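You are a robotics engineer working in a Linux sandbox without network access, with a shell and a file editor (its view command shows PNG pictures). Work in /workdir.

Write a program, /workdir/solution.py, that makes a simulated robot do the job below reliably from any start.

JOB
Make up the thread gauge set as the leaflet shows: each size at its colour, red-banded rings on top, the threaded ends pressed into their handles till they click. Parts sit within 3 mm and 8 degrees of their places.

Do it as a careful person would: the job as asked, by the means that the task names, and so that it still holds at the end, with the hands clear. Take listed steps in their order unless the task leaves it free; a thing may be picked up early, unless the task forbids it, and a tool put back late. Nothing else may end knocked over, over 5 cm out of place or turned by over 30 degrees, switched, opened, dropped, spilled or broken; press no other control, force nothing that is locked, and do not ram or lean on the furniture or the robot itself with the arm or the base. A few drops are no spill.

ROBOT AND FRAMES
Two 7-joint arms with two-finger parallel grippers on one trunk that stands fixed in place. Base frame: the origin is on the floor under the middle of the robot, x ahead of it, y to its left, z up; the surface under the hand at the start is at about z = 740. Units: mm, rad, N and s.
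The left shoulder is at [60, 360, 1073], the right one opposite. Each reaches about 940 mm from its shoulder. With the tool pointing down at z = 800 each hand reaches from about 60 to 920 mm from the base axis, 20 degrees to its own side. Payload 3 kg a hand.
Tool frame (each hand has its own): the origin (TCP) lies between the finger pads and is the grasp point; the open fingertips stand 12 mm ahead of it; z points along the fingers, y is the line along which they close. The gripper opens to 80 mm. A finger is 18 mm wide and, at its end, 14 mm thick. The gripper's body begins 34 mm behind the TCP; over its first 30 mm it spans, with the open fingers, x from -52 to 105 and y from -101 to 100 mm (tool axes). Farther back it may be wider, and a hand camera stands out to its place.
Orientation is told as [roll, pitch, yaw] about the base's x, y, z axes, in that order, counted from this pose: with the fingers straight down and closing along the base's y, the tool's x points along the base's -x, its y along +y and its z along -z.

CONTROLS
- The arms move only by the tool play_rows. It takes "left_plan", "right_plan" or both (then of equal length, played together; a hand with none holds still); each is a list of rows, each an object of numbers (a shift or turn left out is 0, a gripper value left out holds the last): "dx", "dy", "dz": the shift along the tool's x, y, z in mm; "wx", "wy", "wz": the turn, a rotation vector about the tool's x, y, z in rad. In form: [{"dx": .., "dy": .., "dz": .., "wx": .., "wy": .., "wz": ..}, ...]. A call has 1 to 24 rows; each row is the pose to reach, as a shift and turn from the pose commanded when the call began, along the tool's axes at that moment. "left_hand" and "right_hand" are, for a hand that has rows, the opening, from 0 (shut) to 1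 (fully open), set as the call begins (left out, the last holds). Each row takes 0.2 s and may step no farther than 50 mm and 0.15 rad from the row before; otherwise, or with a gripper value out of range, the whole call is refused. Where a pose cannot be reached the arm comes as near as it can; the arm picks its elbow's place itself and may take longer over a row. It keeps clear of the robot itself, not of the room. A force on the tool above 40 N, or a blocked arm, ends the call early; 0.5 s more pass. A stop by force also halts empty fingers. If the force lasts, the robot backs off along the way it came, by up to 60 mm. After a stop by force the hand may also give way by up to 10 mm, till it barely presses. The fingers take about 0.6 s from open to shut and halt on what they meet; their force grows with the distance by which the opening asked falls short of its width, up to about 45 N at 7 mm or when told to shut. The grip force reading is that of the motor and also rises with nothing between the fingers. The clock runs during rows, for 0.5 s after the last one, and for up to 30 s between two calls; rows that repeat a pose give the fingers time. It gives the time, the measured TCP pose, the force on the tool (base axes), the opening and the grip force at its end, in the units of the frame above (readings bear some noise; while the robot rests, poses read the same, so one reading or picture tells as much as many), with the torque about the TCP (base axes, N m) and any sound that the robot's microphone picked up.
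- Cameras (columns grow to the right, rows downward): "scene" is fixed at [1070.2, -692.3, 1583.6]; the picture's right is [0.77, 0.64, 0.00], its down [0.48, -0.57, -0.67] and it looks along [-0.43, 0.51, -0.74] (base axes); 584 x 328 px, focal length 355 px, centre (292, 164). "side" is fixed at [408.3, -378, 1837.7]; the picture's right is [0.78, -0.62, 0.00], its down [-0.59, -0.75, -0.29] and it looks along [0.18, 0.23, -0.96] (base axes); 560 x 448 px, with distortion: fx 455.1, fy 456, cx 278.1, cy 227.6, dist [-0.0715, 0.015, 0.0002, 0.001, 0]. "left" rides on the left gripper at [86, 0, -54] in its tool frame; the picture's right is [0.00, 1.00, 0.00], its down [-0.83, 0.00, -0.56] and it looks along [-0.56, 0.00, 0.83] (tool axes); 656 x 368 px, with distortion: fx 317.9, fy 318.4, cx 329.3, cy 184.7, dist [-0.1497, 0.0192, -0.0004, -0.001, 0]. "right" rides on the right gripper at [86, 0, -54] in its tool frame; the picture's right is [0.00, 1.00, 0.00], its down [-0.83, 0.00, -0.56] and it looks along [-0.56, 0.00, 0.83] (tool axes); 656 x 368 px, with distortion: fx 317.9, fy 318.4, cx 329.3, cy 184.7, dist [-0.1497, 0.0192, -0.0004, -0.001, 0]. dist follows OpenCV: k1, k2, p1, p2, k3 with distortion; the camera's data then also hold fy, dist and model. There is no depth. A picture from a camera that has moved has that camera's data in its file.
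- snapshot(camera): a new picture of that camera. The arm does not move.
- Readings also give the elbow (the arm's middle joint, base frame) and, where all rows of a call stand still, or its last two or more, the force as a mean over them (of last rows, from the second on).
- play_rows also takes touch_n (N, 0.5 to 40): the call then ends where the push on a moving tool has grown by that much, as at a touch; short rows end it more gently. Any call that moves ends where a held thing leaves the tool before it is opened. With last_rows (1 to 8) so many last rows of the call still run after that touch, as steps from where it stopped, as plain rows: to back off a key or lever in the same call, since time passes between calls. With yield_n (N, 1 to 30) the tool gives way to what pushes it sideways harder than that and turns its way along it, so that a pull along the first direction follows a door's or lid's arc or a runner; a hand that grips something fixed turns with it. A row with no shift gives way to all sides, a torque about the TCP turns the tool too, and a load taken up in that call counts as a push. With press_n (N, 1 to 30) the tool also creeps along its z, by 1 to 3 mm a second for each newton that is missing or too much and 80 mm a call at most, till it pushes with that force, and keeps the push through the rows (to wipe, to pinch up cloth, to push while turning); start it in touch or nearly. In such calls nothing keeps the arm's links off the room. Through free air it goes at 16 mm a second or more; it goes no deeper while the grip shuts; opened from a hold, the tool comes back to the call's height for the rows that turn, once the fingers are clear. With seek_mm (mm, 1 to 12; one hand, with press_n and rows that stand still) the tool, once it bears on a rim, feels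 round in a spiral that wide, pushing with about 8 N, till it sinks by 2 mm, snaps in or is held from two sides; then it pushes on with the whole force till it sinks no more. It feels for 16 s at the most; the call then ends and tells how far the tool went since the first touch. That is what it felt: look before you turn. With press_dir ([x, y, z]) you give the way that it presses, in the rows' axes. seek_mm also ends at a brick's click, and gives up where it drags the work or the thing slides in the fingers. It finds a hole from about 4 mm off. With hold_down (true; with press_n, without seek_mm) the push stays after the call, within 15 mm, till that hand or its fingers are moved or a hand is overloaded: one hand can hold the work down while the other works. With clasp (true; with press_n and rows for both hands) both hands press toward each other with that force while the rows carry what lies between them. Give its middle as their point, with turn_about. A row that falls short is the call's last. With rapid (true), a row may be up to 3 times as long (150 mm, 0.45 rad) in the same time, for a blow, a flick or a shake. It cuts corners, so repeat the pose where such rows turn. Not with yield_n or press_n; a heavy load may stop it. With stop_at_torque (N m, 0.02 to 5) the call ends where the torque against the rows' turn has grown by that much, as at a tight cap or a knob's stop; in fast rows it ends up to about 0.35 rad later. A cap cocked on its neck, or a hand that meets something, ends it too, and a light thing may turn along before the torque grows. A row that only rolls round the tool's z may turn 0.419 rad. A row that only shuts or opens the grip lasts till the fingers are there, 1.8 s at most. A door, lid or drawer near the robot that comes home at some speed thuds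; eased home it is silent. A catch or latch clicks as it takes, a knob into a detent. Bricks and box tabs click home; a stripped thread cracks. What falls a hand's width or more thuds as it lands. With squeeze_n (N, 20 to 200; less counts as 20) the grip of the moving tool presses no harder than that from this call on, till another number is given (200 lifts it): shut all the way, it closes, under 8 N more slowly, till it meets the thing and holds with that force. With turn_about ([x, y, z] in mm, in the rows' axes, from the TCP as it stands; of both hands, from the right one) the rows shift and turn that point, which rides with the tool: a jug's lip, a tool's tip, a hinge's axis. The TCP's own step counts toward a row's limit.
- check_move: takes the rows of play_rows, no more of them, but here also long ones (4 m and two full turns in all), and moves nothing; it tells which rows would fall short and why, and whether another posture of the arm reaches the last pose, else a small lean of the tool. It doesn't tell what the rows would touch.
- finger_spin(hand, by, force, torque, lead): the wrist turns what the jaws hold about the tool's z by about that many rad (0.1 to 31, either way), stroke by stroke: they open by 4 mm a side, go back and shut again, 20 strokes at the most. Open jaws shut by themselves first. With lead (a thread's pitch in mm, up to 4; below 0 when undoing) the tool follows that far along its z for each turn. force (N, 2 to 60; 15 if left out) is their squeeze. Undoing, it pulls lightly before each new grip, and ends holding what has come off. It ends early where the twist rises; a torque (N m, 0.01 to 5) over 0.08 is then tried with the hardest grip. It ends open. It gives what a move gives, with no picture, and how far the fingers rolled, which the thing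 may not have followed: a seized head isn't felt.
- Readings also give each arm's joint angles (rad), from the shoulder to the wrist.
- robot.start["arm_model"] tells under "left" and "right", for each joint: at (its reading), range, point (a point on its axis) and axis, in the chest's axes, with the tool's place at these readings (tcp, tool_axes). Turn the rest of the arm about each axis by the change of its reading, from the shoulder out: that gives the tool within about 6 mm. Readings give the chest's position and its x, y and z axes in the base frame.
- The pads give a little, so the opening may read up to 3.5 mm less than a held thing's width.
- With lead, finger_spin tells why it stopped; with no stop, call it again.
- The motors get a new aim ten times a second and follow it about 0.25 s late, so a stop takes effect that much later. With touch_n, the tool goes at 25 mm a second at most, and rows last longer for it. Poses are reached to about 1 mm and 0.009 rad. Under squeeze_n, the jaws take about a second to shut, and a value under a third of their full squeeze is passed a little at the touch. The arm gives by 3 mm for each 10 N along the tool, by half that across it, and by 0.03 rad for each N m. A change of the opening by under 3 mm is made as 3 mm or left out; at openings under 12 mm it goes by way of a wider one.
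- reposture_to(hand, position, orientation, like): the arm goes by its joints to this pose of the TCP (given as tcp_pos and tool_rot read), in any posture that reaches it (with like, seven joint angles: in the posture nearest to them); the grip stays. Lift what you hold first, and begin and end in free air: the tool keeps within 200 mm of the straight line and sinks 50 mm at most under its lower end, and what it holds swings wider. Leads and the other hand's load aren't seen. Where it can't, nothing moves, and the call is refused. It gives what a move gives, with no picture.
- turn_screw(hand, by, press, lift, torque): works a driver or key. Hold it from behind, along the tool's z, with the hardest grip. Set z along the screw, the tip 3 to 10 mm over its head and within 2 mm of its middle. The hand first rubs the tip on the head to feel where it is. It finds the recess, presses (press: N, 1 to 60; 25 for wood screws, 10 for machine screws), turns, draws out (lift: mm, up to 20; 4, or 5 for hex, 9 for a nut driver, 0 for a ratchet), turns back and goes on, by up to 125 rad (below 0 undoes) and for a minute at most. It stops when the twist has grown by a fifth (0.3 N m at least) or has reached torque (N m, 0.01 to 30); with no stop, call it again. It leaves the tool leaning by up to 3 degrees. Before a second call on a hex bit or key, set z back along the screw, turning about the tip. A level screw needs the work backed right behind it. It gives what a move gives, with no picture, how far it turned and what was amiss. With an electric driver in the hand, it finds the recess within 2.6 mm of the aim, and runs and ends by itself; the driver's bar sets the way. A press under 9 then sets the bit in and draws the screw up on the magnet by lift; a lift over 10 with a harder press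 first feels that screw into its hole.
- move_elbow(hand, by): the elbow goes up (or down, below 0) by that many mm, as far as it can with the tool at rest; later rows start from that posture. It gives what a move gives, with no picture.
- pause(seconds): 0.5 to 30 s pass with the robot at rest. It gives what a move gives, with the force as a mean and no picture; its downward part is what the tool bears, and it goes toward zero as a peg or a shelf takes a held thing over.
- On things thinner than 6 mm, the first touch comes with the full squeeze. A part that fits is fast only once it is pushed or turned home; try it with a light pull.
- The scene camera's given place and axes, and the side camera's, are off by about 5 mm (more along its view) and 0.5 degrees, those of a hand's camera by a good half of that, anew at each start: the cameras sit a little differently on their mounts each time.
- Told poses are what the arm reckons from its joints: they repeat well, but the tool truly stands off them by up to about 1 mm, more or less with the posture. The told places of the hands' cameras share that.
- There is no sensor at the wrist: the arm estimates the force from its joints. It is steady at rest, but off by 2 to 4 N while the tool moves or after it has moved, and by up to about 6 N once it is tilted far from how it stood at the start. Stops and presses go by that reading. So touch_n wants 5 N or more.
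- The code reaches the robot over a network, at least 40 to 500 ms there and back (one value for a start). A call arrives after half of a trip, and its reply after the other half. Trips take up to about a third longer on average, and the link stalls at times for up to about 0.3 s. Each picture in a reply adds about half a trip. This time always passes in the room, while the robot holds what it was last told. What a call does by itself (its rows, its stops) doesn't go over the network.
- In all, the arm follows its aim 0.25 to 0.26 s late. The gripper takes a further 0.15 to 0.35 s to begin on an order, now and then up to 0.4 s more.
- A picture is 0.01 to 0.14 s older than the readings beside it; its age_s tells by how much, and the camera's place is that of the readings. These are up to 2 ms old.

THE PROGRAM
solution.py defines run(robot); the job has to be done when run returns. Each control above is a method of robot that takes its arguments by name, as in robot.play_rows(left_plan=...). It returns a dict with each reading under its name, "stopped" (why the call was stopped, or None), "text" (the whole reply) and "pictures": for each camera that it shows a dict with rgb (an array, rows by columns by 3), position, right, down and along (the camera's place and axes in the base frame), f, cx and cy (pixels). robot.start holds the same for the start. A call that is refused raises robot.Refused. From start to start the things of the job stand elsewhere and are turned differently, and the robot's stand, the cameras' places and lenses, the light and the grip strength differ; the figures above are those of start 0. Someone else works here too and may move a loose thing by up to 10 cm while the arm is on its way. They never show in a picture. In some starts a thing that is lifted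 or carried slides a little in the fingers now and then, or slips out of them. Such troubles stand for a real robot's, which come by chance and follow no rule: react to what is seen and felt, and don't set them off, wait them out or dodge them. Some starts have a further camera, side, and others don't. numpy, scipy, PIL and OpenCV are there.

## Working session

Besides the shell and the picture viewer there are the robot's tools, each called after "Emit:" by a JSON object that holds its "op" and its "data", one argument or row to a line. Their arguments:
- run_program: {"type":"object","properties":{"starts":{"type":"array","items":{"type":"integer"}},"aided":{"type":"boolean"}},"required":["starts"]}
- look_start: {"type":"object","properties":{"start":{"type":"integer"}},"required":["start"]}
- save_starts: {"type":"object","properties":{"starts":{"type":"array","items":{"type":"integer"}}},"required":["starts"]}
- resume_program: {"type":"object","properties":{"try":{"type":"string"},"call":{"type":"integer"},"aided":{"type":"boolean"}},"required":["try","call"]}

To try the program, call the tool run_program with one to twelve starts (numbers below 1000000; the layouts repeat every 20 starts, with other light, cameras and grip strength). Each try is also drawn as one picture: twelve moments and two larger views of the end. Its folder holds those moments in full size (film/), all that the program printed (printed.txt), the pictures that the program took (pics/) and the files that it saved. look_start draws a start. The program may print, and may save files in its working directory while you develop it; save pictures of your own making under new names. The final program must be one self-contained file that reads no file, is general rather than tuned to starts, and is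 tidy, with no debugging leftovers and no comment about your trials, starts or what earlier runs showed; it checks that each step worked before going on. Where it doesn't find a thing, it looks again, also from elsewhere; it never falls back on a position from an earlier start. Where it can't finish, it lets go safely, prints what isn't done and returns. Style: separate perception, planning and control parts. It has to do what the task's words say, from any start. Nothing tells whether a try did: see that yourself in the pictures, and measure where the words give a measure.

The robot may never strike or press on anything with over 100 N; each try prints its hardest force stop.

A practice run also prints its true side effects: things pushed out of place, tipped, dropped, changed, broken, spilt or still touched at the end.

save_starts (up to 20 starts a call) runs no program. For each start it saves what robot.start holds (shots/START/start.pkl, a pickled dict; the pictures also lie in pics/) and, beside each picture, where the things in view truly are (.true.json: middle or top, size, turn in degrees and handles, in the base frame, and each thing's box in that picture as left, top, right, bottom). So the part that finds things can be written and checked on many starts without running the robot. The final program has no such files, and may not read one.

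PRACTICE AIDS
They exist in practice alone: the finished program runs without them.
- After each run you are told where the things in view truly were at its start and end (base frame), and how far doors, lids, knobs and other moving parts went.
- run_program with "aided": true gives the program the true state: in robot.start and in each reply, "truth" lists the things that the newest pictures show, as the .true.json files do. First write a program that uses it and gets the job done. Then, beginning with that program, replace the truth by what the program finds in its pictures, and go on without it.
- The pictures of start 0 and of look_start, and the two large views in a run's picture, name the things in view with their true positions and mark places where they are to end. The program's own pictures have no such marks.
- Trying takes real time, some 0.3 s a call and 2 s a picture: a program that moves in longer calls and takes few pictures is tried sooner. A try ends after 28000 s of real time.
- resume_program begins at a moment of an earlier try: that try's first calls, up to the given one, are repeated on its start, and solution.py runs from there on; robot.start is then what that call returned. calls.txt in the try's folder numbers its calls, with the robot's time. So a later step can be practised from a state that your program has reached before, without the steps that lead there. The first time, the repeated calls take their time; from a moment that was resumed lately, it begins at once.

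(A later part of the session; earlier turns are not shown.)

Emit:
{"op": "run_program", "data": {
  "starts": [0,1,2,3,4,5,6,7,8,9,10,11],
  "aided": true
}}

```text
start 0: the program ran to its end; ended at 63 s after 55 calls; force stops 0; side effects: none; picture: runs/008_start0/film.png
truly, at the start (base frame, mm): twelve millimetre go ring middle [630.0, 66.0, 759.0], turned -172.0 degrees; twelve millimetre no-go ring middle [668.0, 153.0, 757.0], turned -90.0 degrees; yellow plug gauge handle middle [755.0, 140.0, 791.0], turned -90.0 degrees; sixteen millimetre go ring middle [712.0, 65.0, 760.0], turned 114.0 degrees; sixteen millimetre no-go ring middle [550.0, 128.0, 758.0], turned -26.0 degrees; green plug gauge handle middle [801.0, 82.0, 777.0], turned -85.0 degrees; twenty millimetre go ring middle [517.0, -297.0, 757.0], turned 119.0 degrees; twenty millimetre no-go ring middle [668.0, -423.0, 758.0], turned -90.0 degrees; blue plug gauge handle middle [805.0, -389.0, 777.0], turned -75.0 degrees; twenty-four millimetre go ring middle [668.0, -335.0, 762.0], turned -90.0 degrees; twenty-four millimetre no-go ring middle [541.0, -411.0, 759.0], turned 81.0 degrees; purple plug gauge handle middle [802.0, -291.0, 777.0], turned 6.0 degrees; twelve millimetre go end middle [705.0, 197.0, 758.0], turned -154.0 degrees; sixteen millimetre go end middle [583.0, 317.0, 748.0], turned 82.0 degrees; twenty millimetre go end middle [650.0, -616.0, 750.0], turned -95.0 degrees; twenty-four millimetre go end middle [568.0, -483.0, 764.0], turned -160.0 degrees
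truly, at the end (base frame, mm): twelve millimetre go ring middle [630.0, 66.0, 759.0], turned -172.0 degrees; twelve millimetre no-go ring middle [668.0, 153.0, 757.0], turned -90.0 degrees; yellow plug gauge handle middle [755.0, 140.0, 791.0], turned -90.0 degrees; sixteen millimetre go ring middle [712.0, 65.0, 760.0], turned 114.0 degrees; sixteen millimetre no-go ring middle [550.0, 128.0, 758.0], turned -26.0 degrees; green plug gauge handle middle [801.0, 82.0, 777.0], turned -85.0 degrees; twenty millimetre go ring middle [517.0, -297.0, 757.0], turned 119.0 degrees; twenty millimetre no-go ring middle [668.0, -423.0, 758.0], turned -90.0 degrees; blue plug gauge handle middle [805.0, -389.0, 777.0], turned -75.0 degrees; twenty-four millimetre go ring middle [668.0, -335.0, 762.0], turned -90.0 degrees; twenty-four millimetre no-go ring middle [541.0, -411.0, 759.0], turned 81.0 degrees; purple plug gauge handle middle [802.0, -291.0, 777.0], turned 6.0 degrees; twelve millimetre go end middle [705.0, 197.0, 758.0], turned -154.0 degrees; sixteen millimetre go end middle [583.0, 317.0, 748.0], turned 82.0 degrees; twenty millimetre go end middle [650.0, -616.0, 750.0], turned -95.0 degrees; twenty-four millimetre go end middle [568.0, -483.0, 764.0], turned -160.0 degrees

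start 1: the program ran to its end; ended at 59 s after 55 calls; force stops 0; side effects: none; picture: runs/008_start1/film.png
truly, at the start (base frame, mm): twelve millimetre go ring middle [365.0, 125.0, 753.0], turned 95.0 degrees; twelve millimetre no-go ring middle [518.0, 303.0, 757.0], turned -90.0 degrees; yellow plug gauge handle middle [605.0, 290.0, 791.0], turned -90.0 degrees; sixteen millimetre go ring middle [552.0, 213.0, 760.0], turned 22.0 degrees; sixteen millimetre no-go ring middle [432.0, 303.0, 758.0], turned -90.0 degrees; green plug gauge handle middle [604.0, 130.0, 789.0], turned -173.0 degrees; twenty millimetre go ring middle [356.0, -177.0, 755.0], turned 161.0 degrees; twenty millimetre no-go ring middle [450.0, -266.0, 758.0], turned 98.0 degrees; blue plug gauge handle middle [613.0, -301.0, 789.0], turned 89.0 degrees; twenty-four millimetre go ring middle [518.0, -185.0, 762.0], turned -90.0 degrees; twenty-four millimetre no-go ring middle [375.0, -279.0, 757.0], turned -2.0 degrees; purple plug gauge handle middle [685.0, -207.0, 754.0], turned 87.0 degrees; twelve millimetre go end middle [570.0, 318.0, 758.0], turned -146.0 degrees; sixteen millimetre go end middle [367.0, 364.0, 748.0], turned 170.0 degrees; twenty millimetre go end middle [562.0, -384.0, 762.0], turned -105.0 degrees; twenty-four millimetre go end middle [292.0, -351.0, 752.0], turned -176.0 degrees
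truly, at the end (base frame, mm): twelve millimetre go ring middle [365.0, 125.0, 753.0], turned 95.0 degrees; twelve millimetre no-go ring middle [518.0, 303.0, 757.0], turned -90.0 degrees; sixteen millimetre go ring middle [552.0, 213.0, 760.0], turned 22.0 degrees; sixteen millimetre no-go ring middle [432.0, 303.0, 758.0], turned -90.0 degrees; green plug gauge handle middle [604.0, 130.0, 789.0], turned -173.0 degrees; twenty millimetre go ring middle [356.0, -177.0, 755.0], turned 161.0 degrees; twenty millimetre no-go ring middle [450.0, -266.0, 758.0], turned 98.0 degrees; blue plug gauge handle middle [613.0, -301.0, 789.0], turned 89.0 degrees; twenty-four millimetre go ring middle [518.0, -185.0, 762.0], turned -90.0 degrees; twenty-four millimetre no-go ring middle [375.0, -279.0, 757.0], turned -2.0 degrees; purple plug gauge handle middle [685.0, -207.0, 754.0], turned 87.0 degrees; twelve millimetre go end middle [570.0, 318.0, 758.0], turned -146.0 degrees; sixteen millimetre go end middle [367.0, 364.0, 748.0], turned 170.0 degrees; twenty millimetre go end middle [562.0, -384.0, 762.0], turned -105.0 degrees; twenty-four millimetre go end middle [292.0, -351.0, 752.0], turned -176.0 degrees; gauge stand middle [510.0, 15.0, 781.0], turned -90.0 degrees
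no view [ 685. -207.  754.]
no view [ 292. -351.  752.]

start 2: the program ran to its end; ended at 69 s after 55 calls; force stops 0; side effects: none; picture: runs/008_start2/film.png
truly, at the start (base frame, mm): twelve millimetre go ring middle [450.0, 139.0, 747.0], turned 25.0 degrees; twelve millimetre no-go ring middle [618.0, 203.0, 757.0], turned -90.0 degrees; yellow plug gauge handle middle [705.0, 190.0, 791.0], turned -90.0 degrees; sixteen millimetre go ring middle [618.0, 115.0, 760.0], turned -90.0 degrees; sixteen millimetre no-go ring middle [532.0, 203.0, 758.0], turned -90.0 degrees; green plug gauge handle middle [733.0, 91.0, 789.0], turned -128.0 degrees; twenty millimetre go ring middle [461.0, -331.0, 756.0], turned 177.0 degrees; twenty millimetre no-go ring middle [618.0, -373.0, 758.0], turned -90.0 degrees; blue plug gauge handle middle [754.0, -391.0, 777.0], turned -72.0 degrees; twenty-four millimetre go ring middle [618.0, -285.0, 762.0], turned -90.0 degrees; twenty-four millimetre no-go ring middle [532.0, -373.0, 759.0], turned -90.0 degrees; purple plug gauge handle middle [707.0, -231.0, 789.0], turned 170.0 degrees; twelve millimetre go end middle [670.0, 235.0, 758.0], turned -81.0 degrees; sixteen millimetre go end middle [515.0, 278.0, 760.0], turned -151.0 degrees; twenty millimetre go end middle [624.0, -464.0, 762.0], turned 176.0 degrees; twenty-four millimetre go end middle [596.0, -472.0, 764.0], turned 144.0 degrees
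truly, at the end (base frame, mm): twelve millimetre go ring middle [450.0, 139.0, 747.0], turned 25.0 degrees; twelve millimetre no-go ring middle [618.0, 203.0, 757.0], turned -90.0 degrees; yellow plug gauge handle middle [705.0, 190.0, 791.0], turned -90.0 degrees; sixteen millimetre go ring middle [618.0, 115.0, 760.0], turned -90.0 degrees; sixteen millimetre no-go ring middle [532.0, 203.0, 758.0], turned -90.0 degrees; green plug gauge handle middle [733.0, 91.0, 789.0], turned -128.0 degrees; twenty millimetre go ring middle [461.0, -331.0, 756.0], turned 177.0 degrees; twenty millimetre no-go ring middle [618.0, -373.0, 758.0], turned -90.0 degrees; blue plug gauge handle middle [754.0, -391.0, 777.0], turned -72.0 degrees; twenty-four millimetre go ring middle [618.0, -285.0, 762.0], turned -90.0 degrees; twenty-four millimetre no-go ring middle [532.0, -373.0, 759.0], turned -90.0 degrees; purple plug gauge handle middle [707.0, -231.0, 789.0], turned 170.0 degrees; twelve millimetre go end middle [670.0, 235.0, 758.0], turned -81.0 degrees; sixteen millimetre go end middle [515.0, 278.0, 760.0], turned -151.0 degrees; twenty millimetre go end middle [624.0, -464.0, 762.0], turned 176.0 degrees; twenty-four millimetre go end middle [596.0, -472.0, 764.0], turned 144.0 degrees

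start 3: the program ran to its end; ended at 67 s after 55 calls; force stops 0; side effects: none; picture: runs/008_start3/film.png
truly, at the start (base frame, mm): twelve millimetre go ring middle [415.0, 257.0, 753.0], turned 16.0 degrees; twelve millimetre no-go ring middle [591.0, 305.0, 757.0], turned -13.0 degrees; yellow plug gauge handle middle [655.0, 290.0, 791.0], turned -90.0 degrees; sixteen millimetre go ring middle [568.0, 215.0, 760.0], turned -90.0 degrees; sixteen millimetre no-go ring middle [482.0, 303.0, 758.0], turned -90.0 degrees; green plug gauge handle middle [714.0, 157.0, 750.0], turned -158.0 degrees; twenty millimetre go ring middle [499.0, -206.0, 761.0], turned -178.0 degrees; twenty millimetre no-go ring middle [551.0, -291.0, 758.0], turned -155.0 degrees; blue plug gauge handle middle [646.0, -317.0, 789.0], turned -66.0 degrees; twenty-four millimetre go ring middle [568.0, -185.0, 762.0], turned -90.0 degrees; twenty-four millimetre no-go ring middle [452.0, -313.0, 759.0], turned -23.0 degrees; purple plug gauge handle middle [683.0, -156.0, 789.0], turned -72.0 degrees; twelve millimetre go end middle [547.0, 353.0, 758.0], turned 163.0 degrees; sixteen millimetre go end middle [527.0, 443.0, 748.0], turned -136.0 degrees; twenty millimetre go end middle [573.0, -360.0, 762.0], turned -179.0 degrees; twenty-four millimetre go end middle [520.0, -350.0, 776.0], turned -90.0 degrees
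truly, at the end (base frame, mm): twelve millimetre go ring middle [415.0, 257.0, 753.0], turned 16.0 degrees; twelve millimetre no-go ring middle [591.0, 305.0, 757.0], turned -13.0 degrees; yellow plug gauge handle middle [655.0, 290.0, 791.0], turned -90.0 degrees; sixteen millimetre go ring middle [568.0, 215.0, 760.0], turned -90.0 degrees; sixteen millimetre no-go ring middle [482.0, 303.0, 758.0], turned -90.0 degrees; green plug gauge handle middle [714.0, 157.0, 750.0], turned -158.0 degrees; twenty millimetre go ring middle [499.0, -206.0, 761.0], turned -178.0 degrees; twenty millimetre no-go ring middle [551.0, -291.0, 758.0], turned -155.0 degrees; blue plug gauge handle middle [646.0, -317.0, 789.0], turned -66.0 degrees; twenty-four millimetre go ring middle [568.0, -185.0, 762.0], turned -90.0 degrees; twenty-four millimetre no-go ring middle [452.0, -313.0, 759.0], turned -23.0 degrees; purple plug gauge handle middle [683.0, -156.0, 789.0], turned -72.0 degrees; twelve millimetre go end middle [547.0, 353.0, 758.0], turned 163.0 degrees; sixteen millimetre go end middle [527.0, 443.0, 748.0], turned -136.0 degrees; twenty millimetre go end middle [573.0, -360.0, 762.0], turned -179.0 degrees; twenty-four millimetre go end middle [520.0, -350.0, 776.0], turned -90.0 degrees

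start 4: the program ran to its end; ended at 61 s after 51 calls; force stops 0; side effects: none; picture: runs/008_start4/film.png
truly, at the start (base frame, mm): twelve millimetre go ring middle [414.0, 111.0, 759.0], turned 11.0 degrees; twelve millimetre no-go ring middle [487.0, 204.0, 757.0], turned -134.0 degrees; yellow plug gauge handle middle [605.0, 190.0, 791.0], turned -90.0 degrees; sixteen millimetre go ring middle [518.0, 115.0, 760.0], turned -90.0 degrees; sixteen millimetre no-go ring middle [326.0, 147.0, 746.0], turned 177.0 degrees; green plug gauge handle middle [635.0, 130.0, 789.0], turned -119.0 degrees; twenty millimetre go ring middle [402.0, -232.0, 761.0], turned 171.0 degrees; twenty millimetre no-go ring middle [518.0, -373.0, 758.0], turned -90.0 degrees; blue plug gauge handle middle [693.0, -296.0, 752.0], turned 86.0 degrees; twenty-four millimetre go ring middle [518.0, -285.0, 762.0], turned -90.0 degrees; twenty-four millimetre no-go ring middle [371.0, -378.0, 756.0], turned 154.0 degrees; purple plug gauge handle middle [695.0, -259.0, 754.0], turned 169.0 degrees; twelve millimetre go end middle [561.0, 314.0, 758.0], turned 28.0 degrees; sixteen millimetre go end middle [388.0, 226.0, 760.0], turned -88.0 degrees; twenty millimetre go end middle [582.0, -409.0, 762.0], turned 125.0 degrees; twenty-four millimetre go end middle [428.0, -473.0, 764.0], turned -43.0 degrees
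truly, at the end (base frame, mm): twelve millimetre go ring middle [414.0, 111.0, 759.0], turned 11.0 degrees; twelve millimetre no-go ring middle [487.0, 204.0, 757.0], turned -134.0 degrees; yellow plug gauge handle middle [605.0, 190.0, 791.0], turned -90.0 degrees; sixteen millimetre go ring middle [518.0, 115.0, 760.0], turned -90.0 degrees; sixteen millimetre no-go ring middle [326.0, 147.0, 746.0], turned 177.0 degrees; green plug gauge handle middle [635.0, 130.0, 789.0], turned -119.0 degrees; twenty millimetre go ring middle [402.0, -232.0, 761.0], turned 171.0 degrees; twenty millimetre no-go ring middle [518.0, -373.0, 758.0], turned -90.0 degrees; blue plug gauge handle middle [693.0, -296.0, 752.0], turned 86.0 degrees; twenty-four millimetre go ring middle [518.0, -285.0, 762.0], turned -90.0 degrees; twenty-four millimetre no-go ring middle [371.0, -378.0, 756.0], turned 154.0 degrees; purple plug gauge handle middle [695.0, -259.0, 754.0], turned 169.0 degrees; twelve millimetre go end middle [561.0, 314.0, 758.0], turned 28.0 degrees; sixteen millimetre go end middle [388.0, 226.0, 760.0], turned -88.0 degrees; twenty millimetre go end middle [582.0, -409.0, 762.0], turned 125.0 degrees; twenty-four millimetre go end middle [428.0, -473.0, 764.0], turned -43.0 degrees
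no view [ 695. -259.  754.]
no view [ 693. -296.  752.]

start 5: the program ran to its end; ended at 69 s after 53 calls; force stops 0; side effects: none; picture: runs/008_start5/film.png
truly, at the start (base frame, mm): twelve millimetre go ring middle [391.0, 119.0, 759.0], turned 31.0 degrees; twelve millimetre no-go ring middle [486.0, 281.0, 757.0], turned -72.0 degrees; yellow plug gauge handle middle [605.0, 290.0, 791.0], turned -90.0 degrees; sixteen millimetre go ring middle [518.0, 215.0, 760.0], turned -90.0 degrees; sixteen millimetre no-go ring middle [421.0, 272.0, 758.0], turned 100.0 degrees; green plug gauge handle middle [628.0, 131.0, 789.0], turned 34.0 degrees; twenty millimetre go ring middle [348.0, -239.0, 749.0], turned -43.0 degrees; twenty millimetre no-go ring middle [516.0, -285.0, 758.0], turned 3.0 degrees; blue plug gauge handle middle [632.0, -317.0, 789.0], turned 30.0 degrees; twenty-four millimetre go ring middle [518.0, -185.0, 762.0], turned -90.0 degrees; twenty-four millimetre no-go ring middle [432.0, -273.0, 759.0], turned -90.0 degrees; purple plug gauge handle middle [607.0, -107.0, 766.0], turned 100.0 degrees; twelve millimetre go end middle [523.0, 391.0, 758.0], turned 121.0 degrees; sixteen millimetre go end middle [433.0, 342.0, 760.0], turned 157.0 degrees; twenty millimetre go end middle [590.0, -360.0, 762.0], turned -54.0 degrees; twenty-four millimetre go end middle [423.0, -355.0, 764.0], turned 75.0 degrees
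truly, at the end (base frame, mm): twelve millimetre go ring middle [391.0, 119.0, 759.0], turned 31.0 degrees; twelve millimetre no-go ring middle [486.0, 281.0, 757.0], turned -72.0 degrees; yellow plug gauge handle middle [605.0, 290.0, 791.0], turned -90.0 degrees; sixteen millimetre go ring middle [518.0, 215.0, 760.0], turned -90.0 degrees; sixteen millimetre no-go ring middle [421.0, 272.0, 758.0], turned 100.0 degrees; green plug gauge handle middle [628.0, 131.0, 789.0], turned 34.0 degrees; twenty millimetre go ring middle [348.0, -239.0, 749.0], turned -43.0 degrees; twenty millimetre no-go ring middle [516.0, -285.0, 758.0], turned 3.0 degrees; blue plug gauge handle middle [632.0, -317.0, 789.0], turned 30.0 degrees; twenty-four millimetre go ring middle [518.0, -185.0, 762.0], turned -90.0 degrees; twenty-four millimetre no-go ring middle [432.0, -273.0, 759.0], turned -90.0 degrees; purple plug gauge handle middle [607.0, -107.0, 766.0], turned 100.0 degrees; twelve millimetre go end middle [523.0, 391.0, 758.0], turned 121.0 degrees; sixteen millimetre go end middle [433.0, 342.0, 760.0], turned 157.0 degrees; twenty millimetre go end middle [590.0, -360.0, 762.0], turned -54.0 degrees; twenty-four millimetre go end middle [423.0, -355.0, 764.0], turned 75.0 degrees

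start 6: the program ran to its end; ended at 58 s after 53 calls; force stops 0; side effects: none; picture: runs/008_start6/film.png
truly, at the start (base frame, mm): twelve millimetre go ring middle [399.0, 25.0, 759.0], turned 25.0 degrees; twelve millimetre no-go ring middle [518.0, 153.0, 757.0], turned -90.0 degrees; yellow plug gauge handle middle [605.0, 140.0, 791.0], turned -90.0 degrees; sixteen millimetre go ring middle [550.0, 92.0, 760.0], turned -107.0 degrees; sixteen millimetre no-go ring middle [432.0, 153.0, 758.0], turned -90.0 degrees; green plug gauge handle middle [653.0, 80.0, 777.0], turned 134.0 degrees; twenty millimetre go ring middle [432.0, -335.0, 761.0], turned -90.0 degrees; twenty millimetre no-go ring middle [558.0, -416.0, 758.0], turned -141.0 degrees; blue plug gauge handle middle [666.0, -405.0, 777.0], turned 79.0 degrees; twenty-four millimetre go ring middle [518.0, -335.0, 762.0], turned -90.0 degrees; twenty-four millimetre no-go ring middle [383.0, -457.0, 759.0], turned 72.0 degrees; purple plug gauge handle middle [605.0, -340.0, 791.0], turned -90.0 degrees; twelve millimetre go end middle [531.0, 205.0, 758.0], turned 172.0 degrees; sixteen millimetre go end middle [490.0, 253.0, 760.0], turned 176.0 degrees; twenty millimetre go end middle [511.0, -512.0, 762.0], turned 35.0 degrees; twenty-four millimetre go end middle [470.0, -500.0, 776.0], turned -90.0 degrees
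truly, at the end (base frame, mm): twelve millimetre go ring middle [399.0, 25.0, 759.0], turned 25.0 degrees; twelve millimetre no-go ring middle [518.0, 153.0, 757.0], turned -90.0 degrees; yellow plug gauge handle middle [605.0, 140.0, 791.0], turned -90.0 degrees; sixteen millimetre go ring middle [550.0, 92.0, 760.0], turned -107.0 degrees; sixteen millimetre no-go ring middle [432.0, 153.0, 758.0], turned -90.0 degrees; green plug gauge handle middle [653.0, 80.0, 777.0], turned 134.0 degrees; twenty millimetre go ring middle [432.0, -335.0, 761.0], turned -90.0 degrees; twenty millimetre no-go ring middle [558.0, -416.0, 758.0], turned -141.0 degrees; blue plug gauge handle middle [666.0, -405.0, 777.0], turned 79.0 degrees; twenty-four millimetre go ring middle [518.0, -335.0, 762.0], turned -90.0 degrees; twenty-four millimetre no-go ring middle [383.0, -457.0, 759.0], turned 72.0 degrees; purple plug gauge handle middle [605.0, -340.0, 791.0], turned -90.0 degrees; twelve millimetre go end middle [531.0, 205.0, 758.0], turned 172.0 degrees; sixteen millimetre go end middle [490.0, 253.0, 760.0], turned 176.0 degrees; twenty millimetre go end middle [511.0, -512.0, 762.0], turned 35.0 degrees; twenty-four millimetre go end middle [470.0, -500.0, 776.0], turned -90.0 degrees

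start 7: the program ran to its end; ended at 60 s after 57 calls; force stops 0; side effects: none; picture: runs/008_start7/film.png
truly, at the start (base frame, mm): twelve millimetre go ring middle [282.0, 180.0, 747.0], turned -52.0 degrees; twelve millimetre no-go ring middle [490.0, 257.0, 757.0], turned -4.0 degrees; yellow plug gauge handle middle [555.0, 240.0, 791.0], turned -90.0 degrees; sixteen millimetre go ring middle [468.0, 165.0, 760.0], turned -90.0 degrees; sixteen millimetre no-go ring middle [402.0, 239.0, 758.0], turned -17.0 degrees; green plug gauge handle middle [561.0, 110.0, 789.0], turned -21.0 degrees; twenty millimetre go ring middle [305.0, -167.0, 755.0], turned 165.0 degrees; twenty millimetre no-go ring middle [468.0, -323.0, 758.0], turned -90.0 degrees; blue plug gauge handle middle [535.0, -354.0, 789.0], turned -95.0 degrees; twenty-four millimetre go ring middle [468.0, -235.0, 762.0], turned -90.0 degrees; twenty-four millimetre no-go ring middle [326.0, -314.0, 758.0], turned 28.0 degrees; purple plug gauge handle middle [534.0, -275.0, 790.0], turned 59.0 degrees; twelve millimetre go end middle [465.0, 323.0, 758.0], turned -168.0 degrees; sixteen millimetre go end middle [405.0, 303.0, 760.0], turned -129.0 degrees; twenty millimetre go end middle [476.0, -415.0, 762.0], turned 11.0 degrees; twenty-four millimetre go end middle [372.0, -424.0, 764.0], turned 26.0 degrees
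truly, at the end (base frame, mm): twelve millimetre go ring middle [282.0, 180.0, 747.0], turned -52.0 degrees; twelve millimetre no-go ring middle [490.0, 257.0, 757.0], turned -4.0 degrees; yellow plug gauge handle middle [555.0, 240.0, 791.0], turned -90.0 degrees; sixteen millimetre go ring middle [468.0, 165.0, 760.0], turned -90.0 degrees; sixteen millimetre no-go ring middle [402.0, 239.0, 758.0], turned -17.0 degrees; green plug gauge handle middle [561.0, 110.0, 789.0], turned -21.0 degrees; twenty millimetre go ring middle [305.0, -167.0, 755.0], turned 165.0 degrees; twenty millimetre no-go ring middle [468.0, -323.0, 758.0], turned -90.0 degrees; blue plug gauge handle middle [535.0, -354.0, 789.0], turned -95.0 degrees; twenty-four millimetre go ring middle [468.0, -235.0, 762.0], turned -90.0 degrees; twenty-four millimetre no-go ring middle [326.0, -314.0, 758.0], turned 28.0 degrees; purple plug gauge handle middle [534.0, -275.0, 790.0], turned 59.0 degrees; twelve millimetre go end middle [465.0, 323.0, 758.0], turned -168.0 degrees; sixteen millimetre go end middle [405.0, 303.0, 760.0], turned -129.0 degrees; twenty millimetre go end middle [476.0, -415.0, 762.0], turned 11.0 degrees; twenty-four millimetre go end middle [372.0, -424.0, 764.0], turned 26.0 degrees

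start 8: the program ran to its end; ended at 63 s after 57 calls; force stops 0; side effects: none; picture: runs/008_start8/film.png
truly, at the start (base frame, mm): twelve millimetre go ring middle [395.0, 22.0, 747.0], turned -35.0 degrees; twelve millimetre no-go ring middle [571.0, 133.0, 757.0], turned 28.0 degrees; yellow plug gauge handle middle [655.0, 140.0, 791.0], turned -90.0 degrees; sixteen millimetre go ring middle [568.0, 65.0, 760.0], turned -90.0 degrees; sixteen millimetre no-go ring middle [427.0, 159.0, 757.0], turned -93.0 degrees; green plug gauge handle middle [625.0, 72.0, 789.0], turned -52.0 degrees; twenty millimetre go ring middle [398.0, -283.0, 749.0], turned -127.0 degrees; twenty millimetre no-go ring middle [542.0, -426.0, 758.0], turned 67.0 degrees; blue plug gauge handle middle [655.0, -410.0, 791.0], turned -90.0 degrees; twenty-four millimetre go ring middle [568.0, -335.0, 762.0], turned -90.0 degrees; twenty-four millimetre no-go ring middle [411.0, -432.0, 754.0], turned -147.0 degrees; purple plug gauge handle middle [655.0, -340.0, 791.0], turned -90.0 degrees; twelve millimetre go end middle [583.0, 231.0, 758.0], turned 1.0 degrees; sixteen millimetre go end middle [492.0, 236.0, 760.0], turned -25.0 degrees; twenty millimetre go end middle [562.0, -484.0, 762.0], turned 3.0 degrees; twenty-four millimetre go end middle [478.0, -502.0, 764.0], turned 172.0 degrees
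truly, at the end (base frame, mm): twelve millimetre go ring middle [395.0, 22.0, 747.0], turned -35.0 degrees; twelve millimetre no-go ring middle [571.0, 133.0, 757.0], turned 28.0 degrees; yellow plug gauge handle middle [655.0, 140.0, 791.0], turned -90.0 degrees; sixteen millimetre go ring middle [568.0, 65.0, 760.0], turned -90.0 degrees; sixteen millimetre no-go ring middle [427.0, 159.0, 757.0], turned -93.0 degrees; green plug gauge handle middle [625.0, 72.0, 789.0], turned -52.0 degrees; twenty millimetre go ring middle [398.0, -283.0, 749.0], turned -127.0 degrees; twenty millimetre no-go ring middle [542.0, -426.0, 758.0], turned 67.0 degrees; blue plug gauge handle middle [655.0, -410.0, 791.0], turned -90.0 degrees; twenty-four millimetre go ring middle [568.0, -335.0, 762.0], turned -90.0 degrees; twenty-four millimetre no-go ring middle [411.0, -432.0, 754.0], turned -147.0 degrees; purple plug gauge handle middle [655.0, -340.0, 791.0], turned -90.0 degrees; twelve millimetre go end middle [583.0, 231.0, 758.0], turned 1.0 degrees; sixteen millimetre go end middle [492.0, 236.0, 760.0], turned -25.0 degrees; twenty millimetre go end middle [562.0, -484.0, 762.0], turned 3.0 degrees; twenty-four millimetre go end middle [478.0, -502.0, 764.0], turned 172.0 degrees

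start 9: the program ran to its end; ended at 74 s after 53 calls; force stops 0; side effects: none; picture: runs/008_start9/film.png
truly, at the start (base frame, mm): twelve millimetre go ring middle [351.0, 10.0, 759.0], turned -88.0 degrees; twelve millimetre no-go ring middle [442.0, 187.0, 757.0], turned 82.0 degrees; yellow plug gauge handle middle [555.0, 190.0, 791.0], turned -90.0 degrees; sixteen millimetre go ring middle [468.0, 115.0, 760.0], turned -90.0 degrees; sixteen millimetre no-go ring middle [368.0, 140.0, 758.0], turned -18.0 degrees; green plug gauge handle middle [599.0, 94.0, 777.0], turned 26.0 degrees; twenty millimetre go ring middle [339.0, -305.0, 761.0], turned 114.0 degrees; twenty millimetre no-go ring middle [492.0, -360.0, 758.0], turned -1.0 degrees; blue plug gauge handle middle [629.0, -367.0, 777.0], turned -27.0 degrees; twenty-four millimetre go ring middle [468.0, -285.0, 762.0], turned -90.0 degrees; twenty-four millimetre no-go ring middle [365.0, -393.0, 759.0], turned -102.0 degrees; purple plug gauge handle middle [602.0, -310.0, 777.0], turned -70.0 degrees; twelve millimetre go end middle [460.0, 257.0, 758.0], turned -136.0 degrees; sixteen millimetre go end middle [345.0, 296.0, 760.0], turned 165.0 degrees; twenty millimetre go end middle [462.0, -455.0, 762.0], turned 127.0 degrees; twenty-four millimetre go end middle [367.0, -463.0, 764.0], turned 173.0 degrees
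truly, at the end (base frame, mm): twelve millimetre go ring middle [351.0, 10.0, 759.0], turned -88.0 degrees; twelve millimetre no-go ring middle [442.0, 187.0, 757.0], turned 82.0 degrees; yellow plug gauge handle middle [555.0, 190.0, 791.0], turned -90.0 degrees; sixteen millimetre go ring middle [468.0, 115.0, 760.0], turned -90.0 degrees; sixteen millimetre no-go ring middle [368.0, 140.0, 758.0], turned -18.0 degrees; green plug gauge handle middle [599.0, 94.0, 777.0], turned 26.0 degrees; twenty millimetre go ring middle [339.0, -305.0, 761.0], turned 114.0 degrees; twenty millimetre no-go ring middle [492.0, -360.0, 758.0], turned -1.0 degrees; blue plug gauge handle middle [629.0, -367.0, 777.0], turned -27.0 degrees; twenty-four millimetre go ring middle [468.0, -285.0, 762.0], turned -90.0 degrees; twenty-four millimetre no-go ring middle [365.0, -393.0, 759.0], turned -102.0 degrees; purple plug gauge handle middle [602.0, -310.0, 777.0], turned -70.0 degrees; twelve millimetre go end middle [460.0, 257.0, 758.0], turned -136.0 degrees; sixteen millimetre go end middle [345.0, 296.0, 760.0], turned 165.0 degrees; twenty millimetre go end middle [462.0, -455.0, 762.0], turned 127.0 degrees; twenty-four millimetre go end middle [367.0, -463.0, 764.0], turned 173.0 degrees

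start 10: the program ran to its end; ended at 70 s after 57 calls; force stops 0; side effects: none; picture: runs/008_start10/film.png
truly, at the start (base frame, mm): twelve millimetre go ring middle [420.0, 204.0, 759.0], turned 26.0 degrees; twelve millimetre no-go ring middle [518.0, 303.0, 757.0], turned -90.0 degrees; yellow plug gauge handle middle [605.0, 290.0, 791.0], turned -90.0 degrees; sixteen millimetre go ring middle [536.0, 201.0, 760.0], turned 83.0 degrees; sixteen millimetre no-go ring middle [369.0, 295.0, 754.0], turned -37.0 degrees; green plug gauge handle middle [631.0, 169.0, 789.0], turned -46.0 degrees; twenty millimetre go ring middle [361.0, -227.0, 756.0], turned 38.0 degrees; twenty millimetre no-go ring middle [514.0, -265.0, 758.0], turned 20.0 degrees; blue plug gauge handle middle [620.0, -306.0, 789.0], turned -98.0 degrees; twenty-four millimetre go ring middle [518.0, -185.0, 762.0], turned -90.0 degrees; twenty-four millimetre no-go ring middle [344.0, -318.0, 747.0], turned -76.0 degrees; purple plug gauge handle middle [605.0, -190.0, 791.0], turned -90.0 degrees; twelve millimetre go end middle [571.0, 413.0, 758.0], turned -121.0 degrees; sixteen millimetre go end middle [496.0, 409.0, 760.0], turned -1.0 degrees; twenty millimetre go end middle [555.0, -350.0, 775.0], turned -90.0 degrees; twenty-four millimetre go end middle [470.0, -350.0, 776.0], turned -90.0 degrees
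truly, at the end (base frame, mm): twelve millimetre go ring middle [420.0, 204.0, 759.0], turned 26.0 degrees; twelve millimetre no-go ring middle [518.0, 303.0, 757.0], turned -90.0 degrees; yellow plug gauge handle middle [605.0, 290.0, 791.0], turned -90.0 degrees; sixteen millimetre go ring middle [536.0, 201.0, 760.0], turned 83.0 degrees; sixteen millimetre no-go ring middle [369.0, 295.0, 754.0], turned -37.0 degrees; green plug gauge handle middle [631.0, 169.0, 789.0], turned -46.0 degrees; twenty millimetre go ring middle [361.0, -227.0, 756.0], turned 38.0 degrees; twenty millimetre no-go ring middle [514.0, -265.0, 758.0], turned 20.0 degrees; blue plug gauge handle middle [620.0, -306.0, 789.0], turned -98.0 degrees; twenty-four millimetre go ring middle [518.0, -185.0, 762.0], turned -90.0 degrees; twenty-four millimetre no-go ring middle [344.0, -318.0, 747.0], turned -76.0 degrees; purple plug gauge handle middle [605.0, -190.0, 791.0], turned -90.0 degrees; twelve millimetre go end middle [571.0, 413.0, 758.0], turned -121.0 degrees; sixteen millimetre go end middle [496.0, 409.0, 760.0], turned -1.0 degrees; twenty millimetre go end middle [555.0, -350.0, 775.0], turned -90.0 degrees; twenty-four millimetre go end middle [470.0, -350.0, 776.0], turned -90.0 degrees

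start 11: the program ran to its end; ended at 80 s after 53 calls; force stops 0; side effects: none; picture: runs/008_start11/film.png
truly, at the start (base frame, mm): twelve millimetre go ring middle [310.0, 151.0, 747.0], turned 96.0 degrees; twelve millimetre no-go ring middle [428.0, 282.0, 757.0], turned 157.0 degrees; yellow plug gauge handle middle [555.0, 290.0, 791.0], turned -90.0 degrees; sixteen millimetre go ring middle [468.0, 215.0, 760.0], turned -90.0 degrees; sixteen millimetre no-go ring middle [294.0, 252.0, 746.0], turned -16.0 degrees; green plug gauge handle middle [562.0, 132.0, 789.0], turned 114.0 degrees; twenty millimetre go ring middle [288.0, -168.0, 749.0], turned 168.0 degrees; twenty millimetre no-go ring middle [468.0, -273.0, 758.0], turned -90.0 degrees; blue plug gauge handle middle [555.0, -340.0, 764.0], turned 3.0 degrees; twenty-four millimetre go ring middle [468.0, -185.0, 762.0], turned -90.0 degrees; twenty-four millimetre no-go ring middle [350.0, -271.0, 759.0], turned -116.0 degrees; purple plug gauge handle middle [555.0, -190.0, 791.0], turned -90.0 degrees; twelve millimetre go end middle [472.0, 401.0, 758.0], turned -90.0 degrees; sixteen millimetre go end middle [375.0, 364.0, 760.0], turned 4.0 degrees; twenty millimetre go end middle [505.0, -350.0, 775.0], turned -90.0 degrees; twenty-four millimetre go end middle [448.0, -380.0, 764.0], turned -30.0 degrees
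truly, at the end (base frame, mm): twelve millimetre go ring middle [310.0, 151.0, 747.0], turned 96.0 degrees; twelve millimetre no-go ring middle [428.0, 282.0, 757.0], turned 157.0 degrees; yellow plug gauge handle middle [555.0, 290.0, 791.0], turned -90.0 degrees; sixteen millimetre go ring middle [468.0, 215.0, 760.0], turned -90.0 degrees; sixteen millimetre no-go ring middle [294.0, 252.0, 746.0], turned -16.0 degrees; green plug gauge handle middle [562.0, 132.0, 789.0], turned 114.0 degrees; twenty millimetre go ring middle [288.0, -168.0, 749.0], turned 168.0 degrees; twenty millimetre no-go ring middle [468.0, -273.0, 758.0], turned -90.0 degrees; blue plug gauge handle middle [555.0, -340.0, 764.0], turned 3.0 degrees; twenty-four millimetre go ring middle [468.0, -185.0, 762.0], turned -90.0 degrees; twenty-four millimetre no-go ring middle [350.0, -271.0, 759.0], turned -116.0 degrees; purple plug gauge handle middle [555.0, -190.0, 791.0], turned -90.0 degrees; twelve millimetre go end middle [472.0, 401.0, 758.0], turned -90.0 degrees; sixteen millimetre go end middle [375.0, 364.0, 760.0], turned 4.0 degrees; twenty millimetre go end middle [505.0, -350.0, 775.0], turned -90.0 degrees; twenty-four millimetre go end middle [448.0, -380.0, 764.0], turned -30.0 degrees
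```

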